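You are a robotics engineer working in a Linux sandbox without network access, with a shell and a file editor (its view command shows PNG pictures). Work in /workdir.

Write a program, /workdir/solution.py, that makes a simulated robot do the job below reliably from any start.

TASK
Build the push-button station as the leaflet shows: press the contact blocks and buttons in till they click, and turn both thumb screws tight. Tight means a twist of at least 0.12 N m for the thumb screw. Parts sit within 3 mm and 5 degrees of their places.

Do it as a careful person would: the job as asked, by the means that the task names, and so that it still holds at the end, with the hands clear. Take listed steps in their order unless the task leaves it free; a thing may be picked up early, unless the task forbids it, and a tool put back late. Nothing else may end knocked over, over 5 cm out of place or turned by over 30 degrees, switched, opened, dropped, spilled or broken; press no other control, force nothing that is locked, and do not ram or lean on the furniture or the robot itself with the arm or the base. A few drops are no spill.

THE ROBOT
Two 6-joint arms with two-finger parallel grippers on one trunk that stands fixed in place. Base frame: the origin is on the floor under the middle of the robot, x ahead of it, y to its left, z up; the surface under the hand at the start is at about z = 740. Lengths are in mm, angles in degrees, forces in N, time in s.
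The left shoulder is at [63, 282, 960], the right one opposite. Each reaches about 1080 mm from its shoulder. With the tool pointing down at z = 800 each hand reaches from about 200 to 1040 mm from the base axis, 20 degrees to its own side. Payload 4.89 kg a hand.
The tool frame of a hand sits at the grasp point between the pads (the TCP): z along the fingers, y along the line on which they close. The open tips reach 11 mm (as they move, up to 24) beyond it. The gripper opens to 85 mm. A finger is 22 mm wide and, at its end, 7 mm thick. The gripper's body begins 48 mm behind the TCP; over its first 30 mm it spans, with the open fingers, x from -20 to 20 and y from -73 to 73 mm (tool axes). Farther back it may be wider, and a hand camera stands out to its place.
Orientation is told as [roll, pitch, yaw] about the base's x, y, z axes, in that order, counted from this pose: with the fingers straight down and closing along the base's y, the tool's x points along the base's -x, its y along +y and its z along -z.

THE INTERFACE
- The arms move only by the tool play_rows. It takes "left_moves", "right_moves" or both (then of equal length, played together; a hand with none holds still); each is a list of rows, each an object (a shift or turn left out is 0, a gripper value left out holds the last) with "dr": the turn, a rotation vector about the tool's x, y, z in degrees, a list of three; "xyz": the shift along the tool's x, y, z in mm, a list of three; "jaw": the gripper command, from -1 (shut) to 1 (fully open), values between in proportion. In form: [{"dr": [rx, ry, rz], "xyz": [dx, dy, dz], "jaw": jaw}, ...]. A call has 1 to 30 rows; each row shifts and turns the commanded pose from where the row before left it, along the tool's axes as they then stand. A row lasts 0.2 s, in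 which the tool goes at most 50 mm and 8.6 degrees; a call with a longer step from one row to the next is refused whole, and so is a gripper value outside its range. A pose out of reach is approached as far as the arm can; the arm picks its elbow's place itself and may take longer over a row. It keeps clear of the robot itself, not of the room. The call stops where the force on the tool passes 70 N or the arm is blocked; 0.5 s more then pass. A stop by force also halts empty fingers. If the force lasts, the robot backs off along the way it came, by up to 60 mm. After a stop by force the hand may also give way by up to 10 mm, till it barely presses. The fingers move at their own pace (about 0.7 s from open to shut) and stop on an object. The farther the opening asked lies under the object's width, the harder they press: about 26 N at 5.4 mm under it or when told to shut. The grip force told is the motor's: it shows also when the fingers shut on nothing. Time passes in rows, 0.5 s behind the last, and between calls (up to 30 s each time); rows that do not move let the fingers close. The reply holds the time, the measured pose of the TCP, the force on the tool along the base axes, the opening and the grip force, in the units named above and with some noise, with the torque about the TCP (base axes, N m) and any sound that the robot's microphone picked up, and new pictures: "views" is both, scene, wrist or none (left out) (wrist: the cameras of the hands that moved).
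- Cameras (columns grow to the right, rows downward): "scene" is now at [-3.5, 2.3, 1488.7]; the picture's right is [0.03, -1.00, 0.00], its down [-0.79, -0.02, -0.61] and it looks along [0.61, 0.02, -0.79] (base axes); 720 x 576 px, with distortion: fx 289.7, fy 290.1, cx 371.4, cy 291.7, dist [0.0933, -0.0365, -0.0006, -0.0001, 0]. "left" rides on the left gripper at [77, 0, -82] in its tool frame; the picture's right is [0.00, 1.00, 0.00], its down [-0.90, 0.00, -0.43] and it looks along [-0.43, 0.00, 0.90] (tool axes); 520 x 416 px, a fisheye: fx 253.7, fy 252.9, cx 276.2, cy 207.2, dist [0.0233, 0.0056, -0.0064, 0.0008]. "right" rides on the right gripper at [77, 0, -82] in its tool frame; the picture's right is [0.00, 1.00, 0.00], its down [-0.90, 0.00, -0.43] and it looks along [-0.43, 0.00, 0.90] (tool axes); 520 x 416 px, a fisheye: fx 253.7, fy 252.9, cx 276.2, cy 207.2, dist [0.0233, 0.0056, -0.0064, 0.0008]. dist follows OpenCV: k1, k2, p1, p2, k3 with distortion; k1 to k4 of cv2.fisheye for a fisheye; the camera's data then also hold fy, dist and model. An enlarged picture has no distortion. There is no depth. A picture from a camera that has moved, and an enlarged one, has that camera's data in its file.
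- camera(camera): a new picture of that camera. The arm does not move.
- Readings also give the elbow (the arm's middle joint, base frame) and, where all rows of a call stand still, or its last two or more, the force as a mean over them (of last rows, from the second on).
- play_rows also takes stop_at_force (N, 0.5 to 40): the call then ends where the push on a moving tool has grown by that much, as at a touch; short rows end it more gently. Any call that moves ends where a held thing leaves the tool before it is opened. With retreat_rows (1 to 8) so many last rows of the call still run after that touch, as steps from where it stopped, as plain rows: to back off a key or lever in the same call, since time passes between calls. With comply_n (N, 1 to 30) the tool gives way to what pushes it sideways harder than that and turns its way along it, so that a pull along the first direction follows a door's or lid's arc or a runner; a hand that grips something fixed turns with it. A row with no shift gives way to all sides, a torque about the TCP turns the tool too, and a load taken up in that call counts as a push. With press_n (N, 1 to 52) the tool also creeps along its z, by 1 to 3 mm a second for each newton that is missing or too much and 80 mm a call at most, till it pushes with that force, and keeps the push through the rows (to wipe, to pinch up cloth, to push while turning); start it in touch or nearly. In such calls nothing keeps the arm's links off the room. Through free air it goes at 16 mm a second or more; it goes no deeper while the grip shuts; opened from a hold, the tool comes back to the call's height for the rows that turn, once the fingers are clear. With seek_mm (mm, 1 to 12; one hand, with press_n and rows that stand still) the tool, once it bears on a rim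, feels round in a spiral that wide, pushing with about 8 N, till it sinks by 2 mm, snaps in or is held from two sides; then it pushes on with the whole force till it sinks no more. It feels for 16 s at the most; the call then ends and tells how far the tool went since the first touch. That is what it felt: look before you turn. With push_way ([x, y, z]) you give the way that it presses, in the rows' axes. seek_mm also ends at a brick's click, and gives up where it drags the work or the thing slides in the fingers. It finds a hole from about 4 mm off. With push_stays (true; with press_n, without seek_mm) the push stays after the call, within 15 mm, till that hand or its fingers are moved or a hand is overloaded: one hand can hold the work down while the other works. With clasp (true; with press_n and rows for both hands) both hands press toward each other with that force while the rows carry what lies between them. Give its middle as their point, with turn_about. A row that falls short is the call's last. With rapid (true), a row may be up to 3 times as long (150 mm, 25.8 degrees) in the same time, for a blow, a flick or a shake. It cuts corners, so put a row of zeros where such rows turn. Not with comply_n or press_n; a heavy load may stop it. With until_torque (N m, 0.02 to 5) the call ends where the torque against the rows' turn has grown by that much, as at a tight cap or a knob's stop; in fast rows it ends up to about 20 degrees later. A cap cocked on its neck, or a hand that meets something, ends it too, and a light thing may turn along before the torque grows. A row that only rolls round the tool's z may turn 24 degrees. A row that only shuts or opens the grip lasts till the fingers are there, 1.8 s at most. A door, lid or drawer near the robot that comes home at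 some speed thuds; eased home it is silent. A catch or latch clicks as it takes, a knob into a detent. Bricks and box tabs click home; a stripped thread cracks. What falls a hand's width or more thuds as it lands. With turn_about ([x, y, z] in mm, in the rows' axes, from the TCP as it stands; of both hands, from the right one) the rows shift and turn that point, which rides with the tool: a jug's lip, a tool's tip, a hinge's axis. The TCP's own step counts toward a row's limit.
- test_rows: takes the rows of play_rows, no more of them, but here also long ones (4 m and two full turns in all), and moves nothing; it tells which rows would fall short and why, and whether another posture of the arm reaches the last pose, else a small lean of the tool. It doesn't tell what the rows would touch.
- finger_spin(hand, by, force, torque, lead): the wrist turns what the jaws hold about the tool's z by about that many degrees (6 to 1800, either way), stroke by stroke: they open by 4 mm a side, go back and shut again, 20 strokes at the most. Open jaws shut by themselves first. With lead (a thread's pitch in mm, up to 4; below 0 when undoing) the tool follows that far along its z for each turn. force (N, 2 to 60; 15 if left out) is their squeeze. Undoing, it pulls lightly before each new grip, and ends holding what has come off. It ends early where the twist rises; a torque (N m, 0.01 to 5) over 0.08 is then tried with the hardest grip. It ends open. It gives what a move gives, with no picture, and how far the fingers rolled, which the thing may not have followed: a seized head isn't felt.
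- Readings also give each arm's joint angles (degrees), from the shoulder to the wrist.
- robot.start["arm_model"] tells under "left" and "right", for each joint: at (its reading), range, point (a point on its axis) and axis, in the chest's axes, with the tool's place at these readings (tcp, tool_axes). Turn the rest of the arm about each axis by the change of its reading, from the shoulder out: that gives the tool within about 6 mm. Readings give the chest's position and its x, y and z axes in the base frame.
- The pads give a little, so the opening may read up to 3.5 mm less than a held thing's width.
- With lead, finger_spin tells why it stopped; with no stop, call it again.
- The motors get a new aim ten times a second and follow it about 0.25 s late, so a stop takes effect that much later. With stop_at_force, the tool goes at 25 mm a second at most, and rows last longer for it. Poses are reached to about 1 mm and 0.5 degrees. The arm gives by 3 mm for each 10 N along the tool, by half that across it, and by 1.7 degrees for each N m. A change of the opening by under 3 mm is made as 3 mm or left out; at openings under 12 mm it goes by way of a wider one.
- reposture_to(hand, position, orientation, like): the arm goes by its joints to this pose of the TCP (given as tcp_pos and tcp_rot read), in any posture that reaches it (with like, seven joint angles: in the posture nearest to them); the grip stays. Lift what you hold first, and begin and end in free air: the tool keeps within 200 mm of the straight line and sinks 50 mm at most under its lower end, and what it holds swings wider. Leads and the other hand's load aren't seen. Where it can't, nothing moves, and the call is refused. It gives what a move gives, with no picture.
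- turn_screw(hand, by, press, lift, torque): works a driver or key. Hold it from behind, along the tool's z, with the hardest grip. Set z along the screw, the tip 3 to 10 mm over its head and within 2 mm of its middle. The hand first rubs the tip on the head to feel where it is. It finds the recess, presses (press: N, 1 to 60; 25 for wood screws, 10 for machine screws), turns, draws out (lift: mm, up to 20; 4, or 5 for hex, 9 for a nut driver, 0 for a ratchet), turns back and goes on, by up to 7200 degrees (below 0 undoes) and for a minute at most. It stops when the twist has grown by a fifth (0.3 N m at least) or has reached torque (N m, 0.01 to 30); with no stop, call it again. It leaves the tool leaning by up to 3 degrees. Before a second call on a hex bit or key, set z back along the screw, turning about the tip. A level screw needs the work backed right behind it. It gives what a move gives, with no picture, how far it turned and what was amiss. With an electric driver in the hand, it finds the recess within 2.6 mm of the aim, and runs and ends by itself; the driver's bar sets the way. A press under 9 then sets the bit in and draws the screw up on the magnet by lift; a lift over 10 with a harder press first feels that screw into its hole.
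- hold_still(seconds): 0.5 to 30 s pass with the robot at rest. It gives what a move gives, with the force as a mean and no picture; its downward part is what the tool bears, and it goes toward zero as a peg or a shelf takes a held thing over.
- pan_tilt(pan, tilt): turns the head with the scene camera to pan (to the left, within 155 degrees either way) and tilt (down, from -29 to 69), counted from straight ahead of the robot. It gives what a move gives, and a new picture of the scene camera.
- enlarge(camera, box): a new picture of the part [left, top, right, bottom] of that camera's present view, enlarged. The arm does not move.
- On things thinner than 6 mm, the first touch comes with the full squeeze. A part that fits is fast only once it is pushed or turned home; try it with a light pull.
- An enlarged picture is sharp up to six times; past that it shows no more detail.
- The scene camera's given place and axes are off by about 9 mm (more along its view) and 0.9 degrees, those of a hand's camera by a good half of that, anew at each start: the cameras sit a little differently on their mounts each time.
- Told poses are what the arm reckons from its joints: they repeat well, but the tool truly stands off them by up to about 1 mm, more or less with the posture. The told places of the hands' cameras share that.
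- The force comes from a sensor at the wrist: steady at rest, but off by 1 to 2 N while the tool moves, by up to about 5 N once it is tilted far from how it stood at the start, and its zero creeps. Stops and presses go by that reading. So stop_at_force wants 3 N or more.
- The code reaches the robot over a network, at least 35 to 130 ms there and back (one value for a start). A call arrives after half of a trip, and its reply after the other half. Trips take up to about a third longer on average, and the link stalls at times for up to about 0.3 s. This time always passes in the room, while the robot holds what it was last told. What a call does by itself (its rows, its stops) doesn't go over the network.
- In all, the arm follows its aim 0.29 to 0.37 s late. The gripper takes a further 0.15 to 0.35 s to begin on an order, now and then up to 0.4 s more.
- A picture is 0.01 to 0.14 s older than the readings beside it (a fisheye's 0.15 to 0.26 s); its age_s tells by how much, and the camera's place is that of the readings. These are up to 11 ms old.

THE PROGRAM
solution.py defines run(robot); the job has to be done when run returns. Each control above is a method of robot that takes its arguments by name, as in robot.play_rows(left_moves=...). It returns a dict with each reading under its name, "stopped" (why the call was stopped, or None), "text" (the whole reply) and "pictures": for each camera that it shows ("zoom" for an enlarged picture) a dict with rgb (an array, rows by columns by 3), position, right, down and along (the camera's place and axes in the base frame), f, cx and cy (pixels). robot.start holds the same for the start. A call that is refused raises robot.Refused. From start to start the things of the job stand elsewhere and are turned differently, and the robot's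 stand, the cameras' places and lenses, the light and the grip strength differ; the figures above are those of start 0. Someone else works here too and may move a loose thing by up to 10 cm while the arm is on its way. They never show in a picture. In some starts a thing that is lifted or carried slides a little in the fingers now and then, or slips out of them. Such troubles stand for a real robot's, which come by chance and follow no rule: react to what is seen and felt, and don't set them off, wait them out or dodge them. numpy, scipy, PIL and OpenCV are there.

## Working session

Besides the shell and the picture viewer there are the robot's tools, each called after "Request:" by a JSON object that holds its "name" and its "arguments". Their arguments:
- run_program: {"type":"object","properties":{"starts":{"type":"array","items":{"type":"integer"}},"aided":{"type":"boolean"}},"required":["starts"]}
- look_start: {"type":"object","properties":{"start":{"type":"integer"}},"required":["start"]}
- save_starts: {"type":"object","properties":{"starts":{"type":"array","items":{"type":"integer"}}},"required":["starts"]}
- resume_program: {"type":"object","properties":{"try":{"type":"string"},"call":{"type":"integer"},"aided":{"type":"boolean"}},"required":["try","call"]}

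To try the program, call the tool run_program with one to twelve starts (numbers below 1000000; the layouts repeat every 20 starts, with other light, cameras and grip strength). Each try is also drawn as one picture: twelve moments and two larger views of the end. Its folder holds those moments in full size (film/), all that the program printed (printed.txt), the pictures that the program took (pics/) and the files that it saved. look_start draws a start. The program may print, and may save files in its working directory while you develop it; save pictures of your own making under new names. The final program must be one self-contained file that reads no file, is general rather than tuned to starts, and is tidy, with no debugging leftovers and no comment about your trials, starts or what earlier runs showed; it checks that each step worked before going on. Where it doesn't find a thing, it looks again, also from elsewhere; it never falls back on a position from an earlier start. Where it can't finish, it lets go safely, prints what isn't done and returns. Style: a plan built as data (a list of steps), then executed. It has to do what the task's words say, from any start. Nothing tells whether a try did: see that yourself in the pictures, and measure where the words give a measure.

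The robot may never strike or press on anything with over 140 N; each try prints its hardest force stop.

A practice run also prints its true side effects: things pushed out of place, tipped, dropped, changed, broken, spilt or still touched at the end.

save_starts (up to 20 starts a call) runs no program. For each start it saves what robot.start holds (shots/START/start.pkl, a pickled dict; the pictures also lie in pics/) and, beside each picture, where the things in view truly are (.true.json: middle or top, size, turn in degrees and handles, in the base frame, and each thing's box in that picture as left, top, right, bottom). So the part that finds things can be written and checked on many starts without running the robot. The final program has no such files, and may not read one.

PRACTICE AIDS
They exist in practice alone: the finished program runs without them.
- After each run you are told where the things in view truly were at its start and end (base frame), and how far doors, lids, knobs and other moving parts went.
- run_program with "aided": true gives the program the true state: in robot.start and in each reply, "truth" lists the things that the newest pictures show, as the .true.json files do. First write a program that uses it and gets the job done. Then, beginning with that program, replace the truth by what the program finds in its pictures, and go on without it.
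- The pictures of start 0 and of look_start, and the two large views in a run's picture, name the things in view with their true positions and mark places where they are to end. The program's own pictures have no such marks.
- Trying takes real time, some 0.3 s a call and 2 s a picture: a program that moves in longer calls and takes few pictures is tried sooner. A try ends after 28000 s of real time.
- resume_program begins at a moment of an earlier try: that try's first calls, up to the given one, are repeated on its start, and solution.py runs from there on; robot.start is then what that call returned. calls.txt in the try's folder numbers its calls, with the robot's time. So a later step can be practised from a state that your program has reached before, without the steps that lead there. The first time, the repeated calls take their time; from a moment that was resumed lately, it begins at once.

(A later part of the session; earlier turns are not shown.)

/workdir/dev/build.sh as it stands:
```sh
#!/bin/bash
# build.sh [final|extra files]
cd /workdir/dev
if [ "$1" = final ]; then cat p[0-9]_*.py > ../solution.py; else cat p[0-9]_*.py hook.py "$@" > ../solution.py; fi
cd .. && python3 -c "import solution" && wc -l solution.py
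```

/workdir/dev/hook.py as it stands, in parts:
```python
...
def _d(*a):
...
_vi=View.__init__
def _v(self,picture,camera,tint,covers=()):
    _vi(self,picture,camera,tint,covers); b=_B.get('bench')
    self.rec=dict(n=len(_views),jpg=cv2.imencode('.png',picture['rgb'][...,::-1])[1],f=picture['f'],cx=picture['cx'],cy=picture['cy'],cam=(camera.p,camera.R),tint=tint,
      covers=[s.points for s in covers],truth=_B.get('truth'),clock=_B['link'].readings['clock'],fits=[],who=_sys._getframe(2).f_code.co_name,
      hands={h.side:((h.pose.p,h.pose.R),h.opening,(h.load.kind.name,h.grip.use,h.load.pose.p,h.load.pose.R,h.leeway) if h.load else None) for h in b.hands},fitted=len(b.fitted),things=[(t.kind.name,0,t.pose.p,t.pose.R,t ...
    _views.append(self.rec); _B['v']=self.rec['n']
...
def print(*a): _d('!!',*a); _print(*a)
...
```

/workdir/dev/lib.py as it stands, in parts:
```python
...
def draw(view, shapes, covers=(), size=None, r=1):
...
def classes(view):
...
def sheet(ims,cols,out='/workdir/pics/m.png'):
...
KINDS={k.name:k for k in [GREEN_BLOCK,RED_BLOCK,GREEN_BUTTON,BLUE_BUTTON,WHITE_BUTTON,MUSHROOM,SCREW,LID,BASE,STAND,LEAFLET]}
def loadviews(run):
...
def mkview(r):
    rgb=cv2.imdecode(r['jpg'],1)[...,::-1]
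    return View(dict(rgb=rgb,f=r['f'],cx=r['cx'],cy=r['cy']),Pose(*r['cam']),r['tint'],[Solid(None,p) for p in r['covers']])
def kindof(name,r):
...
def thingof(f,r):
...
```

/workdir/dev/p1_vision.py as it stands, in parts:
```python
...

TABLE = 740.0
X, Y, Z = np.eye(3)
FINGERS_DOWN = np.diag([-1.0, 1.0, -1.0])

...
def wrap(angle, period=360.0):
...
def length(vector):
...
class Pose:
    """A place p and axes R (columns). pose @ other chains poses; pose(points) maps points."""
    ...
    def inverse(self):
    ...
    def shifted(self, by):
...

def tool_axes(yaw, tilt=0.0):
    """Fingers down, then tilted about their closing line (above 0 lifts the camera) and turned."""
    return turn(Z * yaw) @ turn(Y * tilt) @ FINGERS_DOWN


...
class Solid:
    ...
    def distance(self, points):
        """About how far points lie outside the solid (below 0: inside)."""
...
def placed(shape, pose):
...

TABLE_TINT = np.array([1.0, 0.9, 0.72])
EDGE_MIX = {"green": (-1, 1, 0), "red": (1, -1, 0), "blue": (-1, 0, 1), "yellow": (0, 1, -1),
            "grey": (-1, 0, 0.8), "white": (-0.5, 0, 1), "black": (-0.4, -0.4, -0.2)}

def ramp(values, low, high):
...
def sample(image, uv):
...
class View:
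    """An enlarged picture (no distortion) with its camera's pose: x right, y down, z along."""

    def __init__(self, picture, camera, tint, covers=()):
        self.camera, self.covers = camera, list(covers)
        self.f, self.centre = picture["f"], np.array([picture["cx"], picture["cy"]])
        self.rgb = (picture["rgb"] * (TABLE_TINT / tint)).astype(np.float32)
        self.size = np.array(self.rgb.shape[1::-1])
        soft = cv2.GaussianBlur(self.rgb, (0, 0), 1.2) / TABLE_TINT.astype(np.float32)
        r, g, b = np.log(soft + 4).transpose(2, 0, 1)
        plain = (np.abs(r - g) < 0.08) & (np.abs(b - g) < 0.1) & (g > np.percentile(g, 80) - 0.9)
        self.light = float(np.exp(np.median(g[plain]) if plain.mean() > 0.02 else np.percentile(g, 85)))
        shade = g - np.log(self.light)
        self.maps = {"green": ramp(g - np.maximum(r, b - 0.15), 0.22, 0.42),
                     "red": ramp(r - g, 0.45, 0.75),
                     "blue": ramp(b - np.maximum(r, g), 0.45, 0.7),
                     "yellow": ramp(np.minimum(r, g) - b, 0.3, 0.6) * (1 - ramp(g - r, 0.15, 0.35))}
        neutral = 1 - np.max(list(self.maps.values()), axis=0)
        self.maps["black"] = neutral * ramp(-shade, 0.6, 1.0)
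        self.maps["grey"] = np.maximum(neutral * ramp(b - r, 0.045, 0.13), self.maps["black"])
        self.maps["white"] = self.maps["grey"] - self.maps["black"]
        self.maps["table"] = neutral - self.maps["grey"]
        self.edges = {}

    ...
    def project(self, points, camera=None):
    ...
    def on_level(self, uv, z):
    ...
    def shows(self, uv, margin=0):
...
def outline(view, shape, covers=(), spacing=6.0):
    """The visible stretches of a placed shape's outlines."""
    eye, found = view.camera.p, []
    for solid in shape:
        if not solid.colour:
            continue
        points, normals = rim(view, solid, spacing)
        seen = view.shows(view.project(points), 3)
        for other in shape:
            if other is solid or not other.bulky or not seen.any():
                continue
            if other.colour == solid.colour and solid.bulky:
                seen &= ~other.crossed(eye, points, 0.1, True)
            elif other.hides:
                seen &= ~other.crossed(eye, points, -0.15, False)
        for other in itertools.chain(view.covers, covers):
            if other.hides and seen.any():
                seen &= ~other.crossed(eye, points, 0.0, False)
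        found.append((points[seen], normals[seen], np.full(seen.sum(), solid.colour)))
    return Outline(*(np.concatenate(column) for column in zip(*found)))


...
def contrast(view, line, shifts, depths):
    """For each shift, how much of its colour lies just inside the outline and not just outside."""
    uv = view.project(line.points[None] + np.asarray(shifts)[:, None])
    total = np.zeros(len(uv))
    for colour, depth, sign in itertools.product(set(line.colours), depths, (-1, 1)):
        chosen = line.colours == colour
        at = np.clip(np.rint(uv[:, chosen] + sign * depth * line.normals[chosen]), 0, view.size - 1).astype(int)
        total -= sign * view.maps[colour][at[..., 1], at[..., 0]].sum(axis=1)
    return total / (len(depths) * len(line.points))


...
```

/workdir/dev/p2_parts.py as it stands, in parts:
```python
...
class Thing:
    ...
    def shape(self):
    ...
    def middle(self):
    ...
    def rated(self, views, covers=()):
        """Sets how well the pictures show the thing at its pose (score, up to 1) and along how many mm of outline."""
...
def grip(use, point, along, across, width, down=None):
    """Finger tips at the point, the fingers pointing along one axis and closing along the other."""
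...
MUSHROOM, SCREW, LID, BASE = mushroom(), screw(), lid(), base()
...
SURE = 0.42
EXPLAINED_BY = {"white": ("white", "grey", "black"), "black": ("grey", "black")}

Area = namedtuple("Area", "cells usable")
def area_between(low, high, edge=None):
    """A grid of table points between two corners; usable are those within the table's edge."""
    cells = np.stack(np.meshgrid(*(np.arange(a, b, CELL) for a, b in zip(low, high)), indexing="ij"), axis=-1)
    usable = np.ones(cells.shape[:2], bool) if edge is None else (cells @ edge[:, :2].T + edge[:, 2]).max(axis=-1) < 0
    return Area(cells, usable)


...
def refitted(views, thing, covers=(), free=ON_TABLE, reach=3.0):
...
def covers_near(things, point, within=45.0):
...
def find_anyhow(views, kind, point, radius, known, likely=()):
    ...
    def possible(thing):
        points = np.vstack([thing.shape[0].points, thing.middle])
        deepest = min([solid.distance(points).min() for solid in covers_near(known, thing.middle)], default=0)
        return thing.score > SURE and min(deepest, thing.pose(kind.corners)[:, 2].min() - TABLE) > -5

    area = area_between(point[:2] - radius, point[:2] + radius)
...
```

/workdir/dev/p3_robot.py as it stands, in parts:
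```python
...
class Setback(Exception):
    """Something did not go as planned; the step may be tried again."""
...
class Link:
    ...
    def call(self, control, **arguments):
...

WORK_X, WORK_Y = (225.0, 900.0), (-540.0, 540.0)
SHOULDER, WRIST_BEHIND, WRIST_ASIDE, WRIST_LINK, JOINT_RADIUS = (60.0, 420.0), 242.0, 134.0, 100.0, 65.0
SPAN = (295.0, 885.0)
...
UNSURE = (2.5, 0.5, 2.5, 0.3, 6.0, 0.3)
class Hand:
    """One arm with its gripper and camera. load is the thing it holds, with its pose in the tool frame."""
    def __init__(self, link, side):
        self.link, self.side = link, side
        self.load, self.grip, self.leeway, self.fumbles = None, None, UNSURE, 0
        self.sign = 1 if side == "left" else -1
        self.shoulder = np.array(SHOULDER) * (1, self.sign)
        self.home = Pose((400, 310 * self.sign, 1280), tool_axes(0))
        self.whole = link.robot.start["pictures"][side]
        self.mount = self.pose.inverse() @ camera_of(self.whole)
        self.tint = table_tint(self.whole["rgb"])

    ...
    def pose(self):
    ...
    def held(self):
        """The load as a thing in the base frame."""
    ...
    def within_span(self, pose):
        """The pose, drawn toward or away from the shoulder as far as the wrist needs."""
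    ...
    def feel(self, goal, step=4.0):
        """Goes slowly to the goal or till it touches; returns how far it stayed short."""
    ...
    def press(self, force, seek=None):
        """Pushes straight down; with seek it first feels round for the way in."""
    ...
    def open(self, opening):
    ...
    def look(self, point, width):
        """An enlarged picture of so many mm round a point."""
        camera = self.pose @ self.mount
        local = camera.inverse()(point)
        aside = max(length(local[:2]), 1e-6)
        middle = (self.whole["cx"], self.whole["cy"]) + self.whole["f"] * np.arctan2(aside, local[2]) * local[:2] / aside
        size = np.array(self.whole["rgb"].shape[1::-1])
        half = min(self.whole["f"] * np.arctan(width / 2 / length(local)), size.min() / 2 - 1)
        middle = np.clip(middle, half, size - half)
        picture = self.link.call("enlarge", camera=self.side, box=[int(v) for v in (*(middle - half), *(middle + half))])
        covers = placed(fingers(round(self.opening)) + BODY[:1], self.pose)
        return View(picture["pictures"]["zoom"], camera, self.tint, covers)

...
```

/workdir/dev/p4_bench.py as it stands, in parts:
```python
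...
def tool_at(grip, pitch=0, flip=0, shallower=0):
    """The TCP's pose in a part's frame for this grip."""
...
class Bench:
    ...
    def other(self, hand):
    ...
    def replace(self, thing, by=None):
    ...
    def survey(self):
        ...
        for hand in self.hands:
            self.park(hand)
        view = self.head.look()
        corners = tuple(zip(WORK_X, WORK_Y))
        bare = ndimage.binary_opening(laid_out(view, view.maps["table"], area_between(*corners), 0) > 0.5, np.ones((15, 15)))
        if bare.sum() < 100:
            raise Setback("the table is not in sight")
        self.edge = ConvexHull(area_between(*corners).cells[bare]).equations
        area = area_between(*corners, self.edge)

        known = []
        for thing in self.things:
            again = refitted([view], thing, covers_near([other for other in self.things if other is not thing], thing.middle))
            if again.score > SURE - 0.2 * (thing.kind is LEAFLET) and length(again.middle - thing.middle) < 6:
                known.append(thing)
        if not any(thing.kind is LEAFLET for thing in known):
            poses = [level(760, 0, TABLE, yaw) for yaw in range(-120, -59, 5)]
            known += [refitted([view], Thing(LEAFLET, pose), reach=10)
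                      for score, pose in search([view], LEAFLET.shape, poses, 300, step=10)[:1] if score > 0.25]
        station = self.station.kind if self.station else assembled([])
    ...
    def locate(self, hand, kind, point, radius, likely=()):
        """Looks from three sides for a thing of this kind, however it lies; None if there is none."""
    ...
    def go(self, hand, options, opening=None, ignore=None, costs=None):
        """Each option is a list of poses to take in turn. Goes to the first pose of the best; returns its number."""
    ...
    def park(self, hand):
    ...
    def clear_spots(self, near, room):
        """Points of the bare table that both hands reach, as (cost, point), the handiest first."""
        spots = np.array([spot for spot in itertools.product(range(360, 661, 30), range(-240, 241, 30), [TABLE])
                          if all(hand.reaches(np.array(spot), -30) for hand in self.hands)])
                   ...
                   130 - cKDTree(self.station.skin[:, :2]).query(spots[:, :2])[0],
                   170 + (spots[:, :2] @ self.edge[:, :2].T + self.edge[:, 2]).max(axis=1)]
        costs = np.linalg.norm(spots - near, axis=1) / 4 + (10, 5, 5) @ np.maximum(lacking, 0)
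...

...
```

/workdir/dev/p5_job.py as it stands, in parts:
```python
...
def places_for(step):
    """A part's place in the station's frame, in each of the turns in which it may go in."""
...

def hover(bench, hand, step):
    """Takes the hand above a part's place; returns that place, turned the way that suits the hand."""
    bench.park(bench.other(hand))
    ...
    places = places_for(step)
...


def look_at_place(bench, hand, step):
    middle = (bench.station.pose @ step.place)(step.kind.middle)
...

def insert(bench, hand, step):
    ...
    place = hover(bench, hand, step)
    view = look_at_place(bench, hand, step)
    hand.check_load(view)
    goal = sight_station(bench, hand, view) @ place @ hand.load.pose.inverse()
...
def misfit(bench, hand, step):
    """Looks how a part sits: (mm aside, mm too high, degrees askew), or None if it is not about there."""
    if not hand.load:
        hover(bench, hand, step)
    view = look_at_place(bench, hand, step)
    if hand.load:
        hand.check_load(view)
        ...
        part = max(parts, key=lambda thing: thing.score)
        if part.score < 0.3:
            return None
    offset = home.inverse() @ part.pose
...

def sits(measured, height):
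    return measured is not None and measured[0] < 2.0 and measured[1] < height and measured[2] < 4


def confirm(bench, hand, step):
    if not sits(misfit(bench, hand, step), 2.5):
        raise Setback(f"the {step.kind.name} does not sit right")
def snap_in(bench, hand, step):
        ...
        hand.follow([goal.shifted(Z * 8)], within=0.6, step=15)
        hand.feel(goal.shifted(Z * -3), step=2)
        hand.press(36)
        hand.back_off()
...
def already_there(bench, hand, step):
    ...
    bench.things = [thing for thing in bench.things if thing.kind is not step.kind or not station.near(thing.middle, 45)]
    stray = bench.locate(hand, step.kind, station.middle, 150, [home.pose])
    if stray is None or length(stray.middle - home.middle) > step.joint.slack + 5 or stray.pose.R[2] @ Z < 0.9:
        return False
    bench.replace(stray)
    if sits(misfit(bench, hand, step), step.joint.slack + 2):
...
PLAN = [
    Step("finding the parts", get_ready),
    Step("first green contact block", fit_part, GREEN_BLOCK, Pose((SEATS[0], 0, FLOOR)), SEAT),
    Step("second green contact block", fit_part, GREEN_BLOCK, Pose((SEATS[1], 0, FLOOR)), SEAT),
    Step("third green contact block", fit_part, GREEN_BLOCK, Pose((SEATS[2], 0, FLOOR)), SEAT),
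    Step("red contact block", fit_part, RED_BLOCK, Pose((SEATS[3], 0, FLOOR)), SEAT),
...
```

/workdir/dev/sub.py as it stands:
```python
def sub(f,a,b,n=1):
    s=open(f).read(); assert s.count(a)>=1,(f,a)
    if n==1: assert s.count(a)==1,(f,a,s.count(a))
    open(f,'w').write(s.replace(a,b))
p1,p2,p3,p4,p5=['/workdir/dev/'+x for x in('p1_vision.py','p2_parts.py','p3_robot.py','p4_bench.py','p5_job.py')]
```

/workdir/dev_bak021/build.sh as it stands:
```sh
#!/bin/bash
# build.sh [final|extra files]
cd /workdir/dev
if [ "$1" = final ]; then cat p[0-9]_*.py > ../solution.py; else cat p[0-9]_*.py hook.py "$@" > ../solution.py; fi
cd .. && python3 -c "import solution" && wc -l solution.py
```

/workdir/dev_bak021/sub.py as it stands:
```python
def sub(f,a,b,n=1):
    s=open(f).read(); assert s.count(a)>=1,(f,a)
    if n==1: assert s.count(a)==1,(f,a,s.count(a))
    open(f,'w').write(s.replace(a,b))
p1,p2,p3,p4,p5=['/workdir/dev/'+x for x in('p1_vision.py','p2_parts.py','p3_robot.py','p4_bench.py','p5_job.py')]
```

View /workdir/pics/m.png

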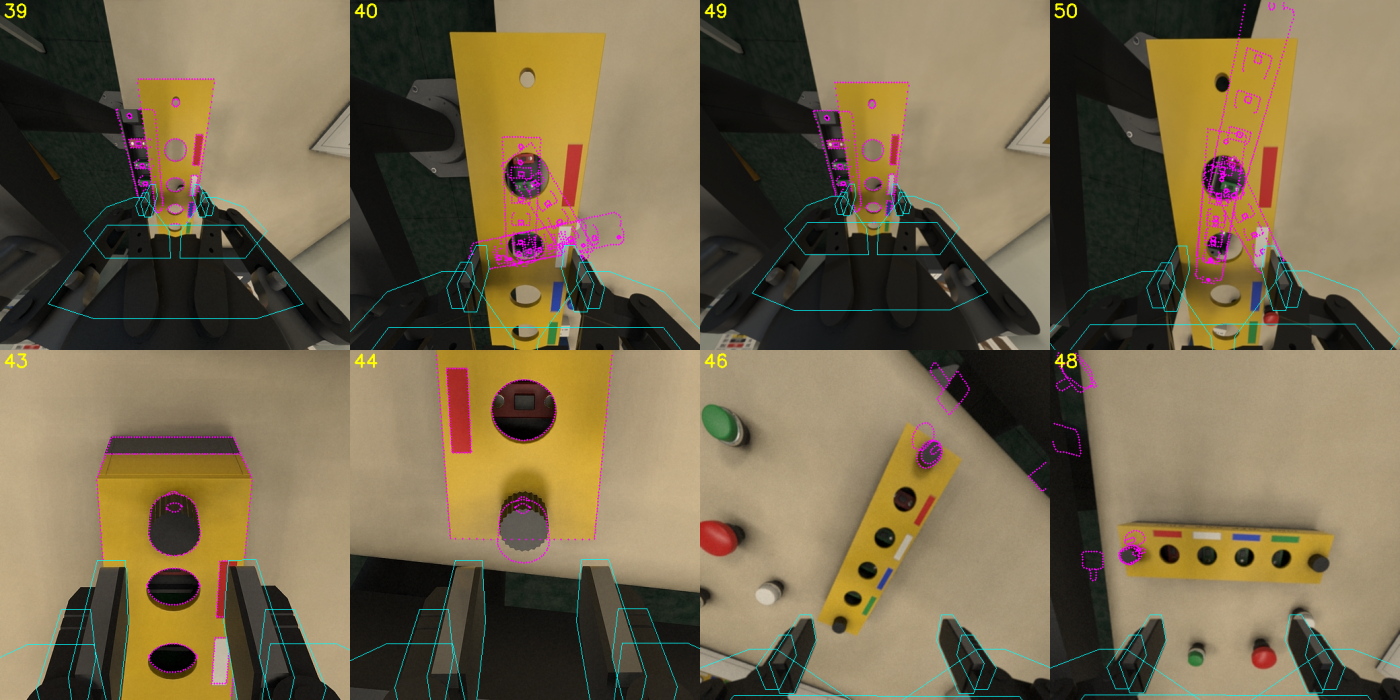

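```bash
cd /workdir; cp -r dev dev_bak022; python3 - <<'E'
exec(open('dev/sub.py').read())
sub(p1,'''def tool_axes(yaw, tilt=0.0):''','''def beyond(edge, points):
    """How far points lie outside the table's edge, which is given as a convex hull's line equations."""
    return (np.asarray(points)[..., :2] @ edge[:, :2].T + edge[:, 2]).max(axis=-1)


def tool_axes(yaw, tilt=0.0):''')
sub(p1,'''    """An enlarged picture (no distortion) with its camera's pose: x right, y down, z along."""

    def __init__(self, picture, camera, tint, covers=()):''','''    """An enlarged picture (no distortion) with its camera's pose: x right, y down, z along.

    Beyond the table's edge, colourless things cannot be told from the floor and are left out.
    """

    def __init__(self, picture, camera, tint, covers=(), edge=None):''')
sub(p1,'''        neutral = 1 - np.max(list(self.maps.values()), axis=0)
''','''        pixels = np.dstack(np.meshgrid(*map(np.arange, self.size)))
        self.backed = np.float32(np.ones_like(shade) if edge is None else beyond(edge, self.on_level(pixels, TABLE)) < 0)
        neutral = self.backed * (1 - np.max(list(self.maps.values()), axis=0))
''')
sub(p1,'''        seen = view.shows(view.project(points), 3)
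''','''        uv = view.project(points)
        seen = view.shows(uv, 3) & ((sample(view.backed, uv) > 0.5) | (solid.colour not in COLOURLESS))
''')
sub(p1,'''TABLE_TINT = np.array([1.0, 0.9, 0.72])
''','''TABLE_TINT = np.array([1.0, 0.9, 0.72])
COLOURLESS = ("white", "grey", "black")
''')
sub(p1,'''    """For each shift, how much of its colour lies just inside the outline and not just outside."""
    uv = view.project(line.points[None] + np.asarray(shifts)[:, None])
    total = np.zeros(len(uv))
    for colour, depth, sign in itertools.product(set(line.colours), depths, (-1, 1)):
        chosen = line.colours == colour
        at = np.clip(np.rint(uv[:, chosen] + sign * depth * line.normals[chosen]), 0, view.size - 1).astype(int)
        total -= sign * view.maps[colour][at[..., 1], at[..., 0]].sum(axis=1)
    return total / (len(depths) * len(line.points))
''','''    """For each shift, how much of its colour lies just inside the outline and not just outside. Black may shine grey."""
    uv = view.project(line.points[None] + np.asarray(shifts)[:, None])
    total = np.zeros(len(uv))
    for colour, depth in itertools.product(set(line.colours), depths):
        chosen = line.colours == colour
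        inner, outer = (tuple(np.clip(np.rint(uv[:, chosen] + out * line.normals[chosen]), 0, view.size - 1).astype(int).T[::-1])
                        for out in (-depth, depth))
        step = view.maps[colour][inner] - view.maps[colour][outer]
        if colour == "black":
            step = step + 0.6 * view.maps["white"][inner] * (1 - view.maps["grey"][outer])
        total += step.sum(axis=0)
    return total / (len(depths) * len(line.points))
''')
sub(p2,'''EXPLAINED_BY = {"white": ("white", "grey", "black"), "black": ("grey", "black")}''','''EXPLAINED_BY = {"white": COLOURLESS, "black": ("grey", "black")}''')
sub(p2,'''    usable = np.ones(cells.shape[:2], bool) if edge is None else (cells @ edge[:, :2].T + edge[:, 2]).max(axis=-1) < 0
    return Area(cells, usable)''','''    return Area(cells, np.ones(cells.shape[:2], bool) if edge is None else beyond(edge, cells) < 0)''')
sub(p2,'''        points = np.vstack([thing.shape[0].points, thing.middle])
        deepest = min([solid.distance(points).min() for solid in covers_near(known, thing.middle)], default=0)
        return thing.score > SURE and min(deepest, thing.pose(kind.corners)[:, 2].min() - TABLE) > -5
''','''        gaps = [min(solid.distance(thing.shape[0].points).min() + 5, solid.distance(thing.middle[None])[0])
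                for solid in covers_near(known, thing.middle)]
        return thing.score > SURE and min([*gaps, thing.pose(kind.corners)[:, 2].min() - TABLE + 5]) > 0
''')
sub(p3,'''        self.load, self.grip, self.leeway, self.fumbles = None, None, UNSURE, 0
''','''        self.load, self.grip, self.leeway, self.fumbles, self.table_edge = None, None, UNSURE, 0, None
''')
sub(p3,'''self.tint, covers)''','''self.tint, covers, self.table_edge)''')
sub(p4,'''        area = area_between(*corners, self.edge)
''','''        area = area_between(*corners, self.edge)
        for hand in self.hands:
            hand.table_edge = self.edge
''')
sub(p4,'''170 + (spots[:, :2] @ self.edge[:, :2].T + self.edge[:, 2]).max(axis=1)]''','''170 + beyond(self.edge, spots)]''')
E
sed -i 's/def _v(self,picture,camera,tint,covers=()):/def _v(self,picture,camera,tint,covers=(),edge=None):/; s/_vi(self,picture,camera,tint,covers); b=/_vi(self,picture,camera,tint,covers,edge); b=/' dev/hook.py
sed -i "s/\[Solid(None,p) for p in r\['covers'\]\])/[Solid(None,p) for p in r['covers']],r.get('edge') if len(r['covers']) else None)/" dev/lib.py
cat > dev/t7.py <<'E'
# offline: rescore the logged best fits of look_at_place / measure views: prints low new scores
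import sys; exec(open('/workdir/dev/lib.py').read())
from collections import defaultdict
S=defaultdict(list)
for d in sorted(sum([glob.glob(f'/workdir/runs/{a}') for a in sys.argv[1:]],[])):
    for r in loadviews(d):
        if r['who']!='look_at_place': continue
        v=mkview(r); held=[h for h in r['hands'].values() if h[2]]
        cov=placed(KINDS[held[0][2][0]].shape,Pose(*held[0][0])@Pose(held[0][2][2],held[0][2][3])) if held else []
        for name in {f[0] for f in r['fits']}:
            f=max((f for f in r['fits'] if f[0]==name),key=lambda f:f[4]); 
            if name=='station' and not held: t=thingof(f,dict(r,fitted=r['fitted']+1))
            else: t=thingof(f,r)
            c=cov if name=='station' else ([] if held or name=='lid' else covers_near([thingof(next(f for f in r['fits'] if f[0]=='station'),r)],t.pose.p))
            S[name+(' '+held[0][2][0]+' held' if held else ' free')].append((round(t.rated([v],c).score,2),round(f[4],2),d.split('/')[-1][:3]+d.split('start')[-1].rjust(3),r['n']))
for k in sorted(S): s=sorted(S[k]); print(k,len(s),'med',s[len(s)//2][0],s[:3])
E
python3 dev/t7.py '022_*'
```

```text
blue button blue button held 8 med 0.77 [(0.69, 0.69, '022  7', 52), (0.71, 0.7, '022 12', 52), (0.73, 0.72, '022 14', 60)]
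green block free 2 med 0.78 [(0.77, 0.77, '022  0', 38), (0.78, 0.78, '022  0', 37)]
green block green block held 31 med 0.73 [(0.48, 0.48, '022 19', 17), (0.49, 0.49, '022 19', 12), (0.51, 0.51, '022 19', 22)]
green button green button held 8 med 0.77 [(0.71, 0.7, '022  4', 51), (0.71, 0.71, '022  0', 81), (0.75, 0.74, '022 14', 56)]
lid free 9 med 0.64 [(0.57, 0.57, '022 12', 32), (0.61, 0.61, '022  0', 65), (0.62, 0.62, '022  5', 32)]
lid lid held 21 med 0.54 [(0.51, 0.51, '022 18', 89), (0.52, 0.52, '022  0', 64), (0.53, 0.53, '022  4', 34)]
mushroom button mushroom button held 8 med 0.77 [(0.68, 0.68, '022  0', 93), (0.75, 0.75, '022  6', 60), (0.76, 0.76, '022 14', 68)]
red block free 2 med 0.78 [(0.77, 0.77, '022  4', 29), (0.78, 0.78, '022  4', 30)]
red block red block held 11 med 0.64 [(0.44, 0.44, '022 19', 27), (0.57, 0.57, '022  4', 27), (0.59, 0.59, '022 12', 27)]
station blue button held 8 med 0.79 [(0.68, 0.68, '022  0', 85), (0.68, 0.68, '022  4', 55), (0.7, 0.7, '022  7', 52)]
station free 49 med 0.75 [(0.57, 0.57, '022 12', 32), (0.61, 0.61, '022  0', 65), (0.62, 0.62, '022  5', 32)]
station green block held 31 med 0.87 [(0.8, 0.8, '022 12', 17), (0.8, 0.81, '022  4', 12), (0.81, 0.81, '022 12', 22)]
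station green button held 8 med 0.79 [(0.72, 0.71, '022  6', 48), (0.73, 0.73, '022  0', 81), (0.74, 0.74, '022  5', 48)]
station lid held 21 med 0.45 [(0.41, 0.2, '022 18', 69), (0.41, 0.23, '022 18', 59), (0.42, 0.2, '022 18', 39)]
station mushroom button held 8 med 0.71 [(0.61, 0.61, '022  0', 93), (0.63, 0.62, '022  7', 60), (0.68, 0.68, '022  5', 69)]
station red block held 11 med 0.85 [(0.65, 0.65, '022  0', 52), (0.8, 0.8, '022 12', 27), (0.81, 0.82, '022  6', 27)]
station thumb screw held 18 med 0.79 [(0.68, 0.68, '022  6', 42), (0.74, 0.74, '022  0', 75), (0.77, 0.76, '022  0', 69)]
station white button held 8 med 0.8 [(0.7, 0.7, '022  6', 56), (0.78, 0.76, '022 13', 56), (0.78, 0.78, '022  4', 59)]
thumb screw free 36 med 0.64 [(0.17, 0.05, '022 19', 44), (0.57, 0.56, '022  4', 47), (0.58, 0.58, '022  6', 38)]
thumb screw thumb screw held 18 med 0.68 [(0.56, 0.59, '022  7', 42), (0.59, 0.59, '022  7', 36), (0.6, 0.6, '022 19', 36)]
white button white button held 8 med 0.62 [(0.35, 0.35, '022  4', 59), (0.49, 0.47, '022 12', 56), (0.51, 0.51, '022  6', 56)]
```

```bash
cd /workdir; cat > /tmp/a.py <<'E'
exec(open('/workdir/dev/lib.py').read())
ims=[]
for run,n,si in (('022_start19',44,7),('022_start4',47,7)):
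    r=loadviews(run)[n]; v=mkview(r); step=PLAN[si]
    f=[f for f in r['fits'] if f[0]=='station'][-1]; sight=Pose(f[2],f[3]); home=sight@step.place
    covers=covers_near([Thing(kindof('station',r),sight)],home.p)
    parts=[refitted([v],Thing(SCREW,home.shifted(Z*z)),covers,(0.5,0.5,3,2,2,2),2.0) for z in (0,7.8)]
    print([(round(p.score,2),np.round((home.inverse()@p.pose).p,1)) for p in parts])
    ims+=[draw(v,[parts[0].shape],covers,size=350),cv2.resize(classes(v),(350,350))]
sheet(ims,4)
r=loadviews('022_start4')[59]; v=mkview(r); f=max((f for f in r['fits'] if f[0]=='white button'),key=lambda f:f[4])
ims+=[draw(v,[thingof(f,r).shape],size=350),cv2.resize(classes(v),(350,350))]
r=loadviews('022_start19')[27]; v=mkview(r); f=max((f for f in r['fits'] if f[0]=='red block'),key=lambda f:f[4])
ims+=[draw(v,[thingof(f,r).shape],size=350),cv2.resize(classes(v),(350,350))]
sheet(ims,4)
E
python3 /tmp/a.py
```

```text
[(0.05, array([0.1, 0.4, 1.1])), (0.03, array([-0.5,  0.4,  2.1]))]
[(0.57, array([ 0. ,  0.3, -0.2])), (0.39, array([-0.1,  0.1,  7.6]))]
```

View /workdir/pics/m.png

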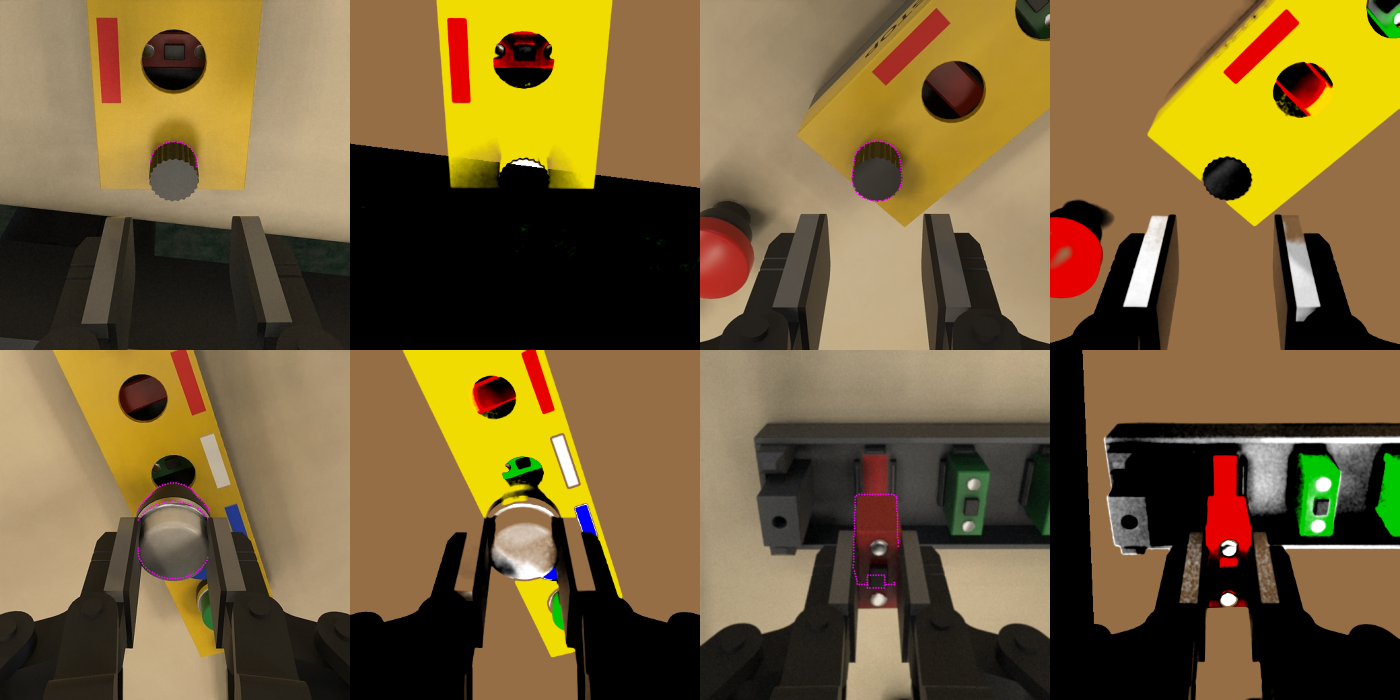

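```bash
cd /workdir; grep -n "v27 \|v17 \|v12 \|v22 " runs/022_start19/dbg.txt | grep -v touch | cut -c1-170 | grep "check_load\|feel"; cat > /tmp/a.py <<'E'
exec(open('/workdir/dev/lib.py').read())
def px(run,n,pts):
    v=mkview(loadviews(run)[n])
    for x,y in pts:
        c=cv2.GaussianBlur(v.rgb,(0,0),1.2)[int(y*520/350),int(x*520/350)]; r,g,b=np.log(c/TABLE_TINT+4); print(run,n,(x,y),c.round(),'r-g %.2f g-b %.2f shade %.2f'%(r-g,g-b,g-np.log(v.light)))
px('022_start19',44,[(174,150),(174,180),(174,132),(200,150)])
px('022_start4',47,[(177,150),(177,180),(177,132),(140,78),(120,108)])
px('022_start19',27,[(176,170),(176,215),(176,243),(176,125),(265,150),(265,172)])
ims=[]
for s in (19,18,7):
    p=pickle.load(open(f'/workdir/shots/{s}/start.pkl','rb'))['pictures']['scene']; ims.append(cv2.resize(p['rgb'],None,fx=0.65,fy=0.65))
sheet(ims,3)
E
python3 /tmp/a.py
```

```text
14:102 v12 check_load right  -> None mid[0.7, 0.1, 25.1] pitch-0.2 s0.49 err[-0.5, -0.1, 0.8] truetilt 0 vs 0 
17:108 v12 feel  -> 5.54 [0.2 0.2 5.5] 
31:177 v17 check_load right  -> None mid[0.5, 0.3, 23.9] pitch-0.4 s0.48 err[-0.4, 0.3, -0.9] truetilt 0 vs 0 
34:181 v17 feel  -> 3.63 [0.4 0.2 3.6] 
46:236 v22 check_load right  -> None mid[0.6, 0.4, 25.4] pitch-0.3 s0.51 err[-0.6, 0.5, 0.4] truetilt 0 vs 0 
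49:242 v22 feel  -> 3.36 [0.6 0.  3.3] 
61:301 v27 check_load right  -> None mid[0.3, 0.0, 24.5] pitch0.3 s0.44 err[-0.3, -0.4, 0.2] truetilt 1 vs 0 
64:307 v27 feel  -> 5.87 [-0.  -0.5  5.9] 
022_start19 44 (174, 150) [44. 34.  8.] r-g 0.14 g-b 0.99 shade -1.37
022_start19 44 (174, 180) [92. 89. 81.] r-g -0.06 g-b -0.13 shade -0.47
022_start19 44 (174, 132) [146. 114.  26.] r-g 0.13 g-b 1.19 shade -0.22
022_start19 44 (200, 150) [175. 142.  62.] r-g 0.10 g-b 0.58 shade -0.01
022_start4 47 (177, 150) [73. 56. 18.] r-g 0.14 g-b 0.82 shade -1.18
022_start4 47 (177, 180) [75. 70. 62.] r-g -0.03 g-b -0.10 shade -0.97
022_start4 47 (177, 132) [187. 147.  32.] r-g 0.14 g-b 1.24 shade -0.26
022_start4 47 (140, 78) [176. 146.  82.] r-g 0.08 g-b 0.34 shade -0.27
022_start4 47 (120, 108) [215. 173.  73.] r-g 0.11 g-b 0.62 shade -0.10
022_start19 27 (176, 170) [115.  40.  30.] r-g 0.90 g-b 0.05 shade -1.29
022_start19 27 (176, 215) [19.  5.  5.] r-g 0.93 g-b -0.14 shade -2.96
022_start19 27 (176, 243) [82. 64. 64.] r-g 0.14 g-b -0.22 shade -0.85
022_start19 27 (176, 125) [130.  40.  36.] r-g 1.00 g-b -0.11 shade -1.27
022_start19 27 (265, 150) [37. 52. 35.] r-g -0.42 g-b 0.16 shade -1.04
022_start19 27 (265, 172) [ 99. 114.  94.] r-g -0.24 g-b -0.03 shade -0.29
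```

View /workdir/pics/m.png

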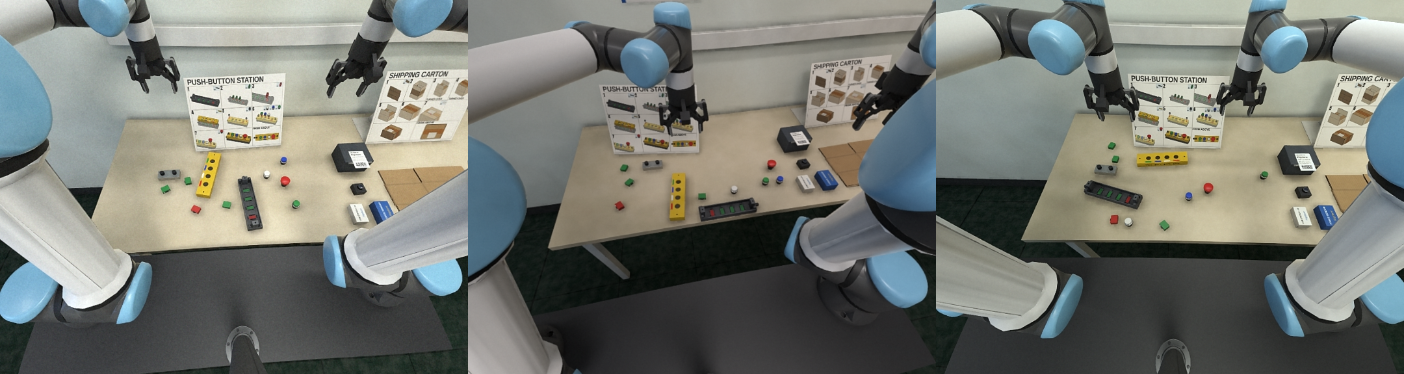

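```bash
cd /workdir; python3 - <<'E'
exec(open('dev/sub.py').read())
sub(p1,'''"yellow": ramp(np.minimum(r, g) - b, 0.3, 0.6) * (1 - ramp(g - r, 0.15, 0.35))}''','''"yellow": ramp(np.minimum(r, g) - b, 0.3, 0.6) * ramp(r - g, -0.35, -0.15) * ramp(shade, -1.1, -0.8)}''')
sub(p3,'''WORK_X, WORK_Y = (225.0, 900.0), (-540.0, 540.0)
''','')
sub(p1,'''TABLE = 740.0
''','''TABLE = 740.0
WORK_X, WORK_Y = (165.0, 900.0), (-540.0, 540.0)
''')
E
sed -i 's/^ims=\[\]/ims=[]/' /tmp/a.py; cat > /tmp/a.py <<'E'
exec(open('/workdir/dev/lib.py').read())
for run,n,si in (('022_start19',44,7),('022_start4',47,7)):
    r=loadviews(run)[n]; r['edge']=None; v=mkview(r); step=PLAN[si]
    f=[f for f in r['fits'] if f[0]=='station'][-1]; sight=Pose(f[2],f[3]); home=sight@step.place
    covers=covers_near([Thing(kindof('station',r),sight)],home.p)
    parts=[refitted([v],Thing(SCREW,home.shifted(Z*z)),covers,(0.5,0.5,3,2,2,2),2.0) for z in (0,7.8)]
    print([(round(p.score,2),np.round((home.inverse()@p.pose).p,1)) for p in parts])
E
python3 /tmp/a.py;python3 dev/t7.py '022_*' | cut -c1-150
```

```text
[(0.77, array([0.2, 0.3, 0.4])), (0.28, array([0. , 0.1, 7.8]))]
[(0.98, array([ 0. ,  0.3, -0.2])), (0.4, array([-0.1,  0.1,  7.6]))]
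blue button blue button held 8 med 0.77 [(0.68, 0.69, '022  7', 52), (0.74, 0.75, '022 13', 52), (0.75, 0.7, '022 12', 52)]
green block free 2 med 0.78 [(0.77, 0.77, '022  0', 38), (0.78, 0.78, '022  0', 37)]
green block green block held 31 med 0.73 [(0.48, 0.48, '022 19', 17), (0.49, 0.49, '022 19', 12), (0.51, 0.51, '022 19', 22)]
green button green button held 8 med 0.78 [(0.75, 0.75, '022  6', 48), (0.75, 0.76, '022 12', 48), (0.76, 0.71, '022  0', 81)]
lid free 9 med 0.79 [(0.74, 0.57, '022 12', 32), (0.77, 0.61, '022  0', 65), (0.77, 0.62, '022  5', 32)]
lid lid held 21 med 0.56 [(0.53, 0.51, '022 18', 89), (0.54, 0.53, '022 18', 49), (0.55, 0.52, '022  0', 64)]
mushroom button mushroom button held 8 med 0.77 [(0.68, 0.68, '022  0', 93), (0.75, 0.75, '022  6', 60), (0.76, 0.76, '022 14', 68)]
red block free 2 med 0.78 [(0.77, 0.77, '022  4', 29), (0.78, 0.78, '022  4', 30)]
red block red block held 11 med 0.64 [(0.44, 0.44, '022 19', 27), (0.57, 0.57, '022  4', 27), (0.59, 0.59, '022 12', 27)]
station blue button held 8 med 0.87 [(0.71, 0.68, '022  0', 85), (0.71, 0.68, '022  4', 55), (0.73, 0.7, '022  7', 52)]
station free 49 med 0.79 [(0.67, 0.62, '022  4', 41), (0.69, 0.63, '022  6', 44), (0.69, 0.64, '022  6', 43)]
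station green block held 31 med 0.87 [(0.8, 0.8, '022 12', 17), (0.8, 0.81, '022  4', 12), (0.81, 0.81, '022 12', 22)]
station green button held 8 med 0.81 [(0.74, 0.71, '022  6', 48), (0.76, 0.73, '022  0', 81), (0.77, 0.74, '022  5', 48)]
station lid held 21 med 0.46 [(0.41, 0.2, '022 18', 69), (0.41, 0.23, '022 18', 59), (0.42, 0.2, '022 18', 39)]
station mushroom button held 8 med 0.75 [(0.65, 0.61, '022  0', 93), (0.66, 0.62, '022  7', 60), (0.71, 0.69, '022  4', 63)]
station red block held 11 med 0.85 [(0.65, 0.65, '022  0', 52), (0.8, 0.8, '022 12', 27), (0.81, 0.82, '022  6', 27)]
station thumb screw held 18 med 0.82 [(0.75, 0.74, '022  0', 75), (0.78, 0.68, '022  6', 42), (0.79, 0.76, '022  0', 69)]
station white button held 8 med 0.86 [(0.73, 0.7, '022  6', 56), (0.8, 0.76, '022 13', 56), (0.81, 0.78, '022  4', 59)]
thumb screw free 36 med 0.99 [(0.4, 0.05, '022 19', 44), (0.93, 0.66, '022  4', 41), (0.95, 0.58, '022  7', 38)]
thumb screw thumb screw held 18 med 0.69 [(0.59, 0.59, '022  7', 42), (0.6, 0.6, '022 19', 42), (0.63, 0.59, '022  7', 36)]
white button white button held 8 med 0.62 [(0.42, 0.35, '022  4', 59), (0.49, 0.47, '022 12', 56), (0.54, 0.51, '022  6', 56)]
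```

```bash
cd /workdir; python3 - <<'E'
exec(open('dev/sub.py').read())
s=open(p5).read()
a=s.index('def hover('); b=s.index('def look_at_place(')
s=s[:a]+'''def hover(bench, hand, step, anew=False):
    """Takes the hand above a part's place (anew: from another side); returns that place, turned to suit the hand.

    The lid is held aside, so that the camera sees past it to the base, with the table behind.
    """
    bench.park(bench.other(hand))
    tools = [hand.load.pose.inverse()] if hand.load else [tool_at(step.kind.grips[0], flip=flip) for flip in (0, 180)]
    asides = (-75, 75) if hand.load and step.kind is LID else (0,)
    places, options, costs = [], [], []
    for tool, place, aside in itertools.product(tools, places_for(step), asides):
        goal = bench.station.pose @ place @ tool
        places.append(place)
        options.append([hand.within_span((goal @ Pose(Y * aside)).shifted(Z * step.joint.hover)), goal.shifted(Z * step.joint.mouth)])
        costs.append(40 * (beyond(bench.edge, goal(Y * -1.5 * aside)) > 0) + 300 * (anew and abs(wrap(goal.yaw - hand.pose.yaw)) < 60))
    return places[bench.go(hand, options, None if hand.load else step.kind.grips[0].width + 10, bench.station, costs)]


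'''+s[b:]
open(p5,'w').write(s)
sub(p5,'''    if not hand.load:
        hover(bench, hand, step)
    view = look_at_place(bench, hand, step)
''','''    view = look_at_place(bench, hand, step)
''')
sub(p5,'''def sits(measured, height):
    return measured is not None and measured[0] < 2.0 and measured[1] < height and measured[2] < 4
''','''def sits(bench, hand, step, height):
    """Whether a part is in its place and at most so much too high. A free hand looks from up to three sides."""
    for look in range(1 if hand.load else 3):
        if not hand.load:
            hover(bench, hand, step, anew=look > 0)
        measured = misfit(bench, hand, step)
        if measured and np.less(measured, (2.0, height, 4.0)).all():
            return True
    return False
''')
s=open(p5).read().replace('sits(misfit(bench, hand, step), ','sits(bench, hand, step, '); open(p5,'w').write(s)
sub(p5,'''        hand.feel(goal.shifted(Z * -3), step=2)
        hand.press(36)''','''        if hand.feel(goal.shifted(Z * -6), step=2) < 2:
            raise Setback(f"the finger tips did not meet the {step.kind.name}")
        hand.press(36)''')
sub(p5,'''    stray = bench.locate(hand, step.kind, station.middle, 150, [home.pose])
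    if stray is None or length(stray.middle - home.middle) > step.joint.slack + 5 or stray.pose.R[2] @ Z < 0.9:
        return False
''','''    missing = sum(thing.kind is step.kind for thing in bench.things) < bench.loose[step.kind]
    stray = bench.locate(hand, step.kind, station.middle, 150, [home.pose])
    if not (length(stray.middle - home.middle) < step.joint.slack + 6 if stray else missing):
        return False
''')
E
grep -n "sits(" dev/p5_job.py
cat > /tmp/a.py <<'E'
exec(open('/workdir/dev/lib.py').read())
out=[]
for d in ['022_start4','022_start19','022_start6','022_start13']:
  for r in loadviews(d):
    if r['who']!='look_at_place': continue
    held=[h for h in r['hands'].values() if h[2]]; v=mkview(r)
    cov=placed(KINDS[held[0][2][0]].shape,Pose(*held[0][0])@Pose(held[0][2][2],held[0][2][3])) if held else []
    f=[f for f in r['fits'] if f[0]=='station'][-1]; sight=Pose(f[2],f[3])
    k=r['fitted']+2
    if k in(5,) or k>11: continue
    step=PLAN[k]; home=sight@step.place
    covers=covers_near([Thing(kindof('station',r),sight)],home.p)+cov
    parts=[refitted([v],Thing(step.kind,home.shifted(Z*z)),covers,(0.5,0.5,3,2,2,2),2.0) for z in (0,step.joint.slack+3)]
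    p=max(parts,key=lambda p:p.score); out.append((round(p.score,2),step.kind.name,d[4:],r['n'],round(p.seen),np.round((home.inverse()@p.pose).p,1).tolist()))
for o in sorted(out)[::-1][:8]: print(o)
E
python3 /tmp/a.py
```

```text
111:def sits(bench, hand, step, height):
123:    if not sits(bench, hand, step, 2.5):
133:        if not bench.link.clicked and not sits(bench, hand, step, step.joint.slack + 2):
137:        if not sits(bench, hand, step, step.joint.slack + 3):
161:    if not sits(bench, hand, step, step.joint.slack + 3):
187:    if sits(bench, hand, step, step.joint.slack + 2):
(0.26, 'red block', 'start19', 22, 141, [0.2, -0.1, 4.2])
(0.26, 'red block', 'start13', 22, 142, [0.0, 0.0, 3.9])
(0.26, 'green block', 'start4', 17, 141, [0.4, 0.0, 2.2])
(0.26, 'green block', 'start19', 17, 141, [0.1, -0.1, 4.1])
(0.26, 'green block', 'start19', 12, 141, [0.0, -0.0, 4.0])
(0.25, 'green block', 'start13', 12, 142, [-0.1, 0.0, 3.8])
(0.24, 'green block', 'start6', 17, 141, [0.3, -0.0, 2.0])
(0.24, 'green block', 'start4', 12, 142, [-0.2, 0.0, 4.2])
```

```bash
cd /workdir; python3 - <<'E'
exec(open('dev/sub.py').read())
sub(p5,'''        if part.score < 0.3:
            return None''','''        if part.score < SURE:
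            return None''')
E
cat > dev/x_drop.py <<'E'
# dev only: the program itself opens its fingers now and then, to practise the recovery
DROP_P=0.25; DROP_SEED=1
_take0,_play0=Hand.take,Hand.play; _rng={}
def _take(self,*a):
    _take0(self,*a)
    g=_rng.setdefault('g',np.random.default_rng([DROP_SEED,int(abs(self.link.robot.start['left_tcp_pos'][0])*10)]))
    self._drop=self.link.readings['clock']+g.uniform(2,10) if g.random()<DROP_P else None
def _play(self,rows,**o):
    if self.load and getattr(self,'_drop',None) and not o and len(rows)>2:
        k=max(int((self._drop-self.link.readings['clock'])/0.2),0)
        if k<len(rows):
            self._drop=None; rows=[dict(r) for r in rows[:k+3]]; rows[k]['jaw']=min((self.opening+8)/42.5-1,1)
            rows=rows+[{},{},{}]
            for first in range(0,len(rows),30): self.link.call('play_rows',**{self.side+'_moves':rows[first:first+30]})
            _d('PRACTICE DROP',self.load.kind.name,self.grip.use,np.round(self.held.middle))
            return _play0(self,[{'jaw':-1.0}])
    return _play0(self,rows,**o)
Hand.take,Hand.play=_take,_play
_print=lambda *a: None if a and ':' in str(a[0]) and not str(a[0]).startswith('Not') else __import__('builtins').print(*a)
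E
dev/build.sh x_drop.py; timeout 500 python3 dev/t5.py '021_*' '022_*' 2>&1 | cut -c1-170
```

```text
1726 solution.py
...BAD 021_start12 35 red block 150 ([607.0, 41.0, 758.0], 0) ([0.3, -0.2, -1.1], 177, 0.85) 8s
....BAD 021_start12 71 red block 150 ([572.0, -60.0, 758.0], 0) ([-0.0, -1.0, 0.3], 173, 0.81) 7s
..BAD 021_start12 87 red block 48 ([579.0, 235.0, 768.0], 22) ([9.2, -23.0, -8.0], 146, 0.7) 17s
BAD 021_start12 106 red block 150 ([768.0, -251.0, 747.0], 90) ([-72.0, -14.8, 7.0], 0, 0.42) 10s
...BAD 021_start12 149 thumb screw 150 ([635.0, -129.0, 755.0], 180) None 3s
.BAD 021_start12 162 thumb screw 150 ([607.0, -160.0, 803.0], 180) None 4s
.......BAD 021_start4 79 white button 150 ([678.0, 43.0, 756.0], 180) ([0.2, 0.2, 1.9], 150, 0.88) 12s
.BAD 021_start5 86 green button 130 ([448.0, -214.0, 756.0], 180) ([-0.2, -0.5, 3.6], 150, 0.82) 6s
........................BAD 022_start19 48 thumb screw 150 ([256.0, -70.0, 787.0], 0) None 0s
.
```

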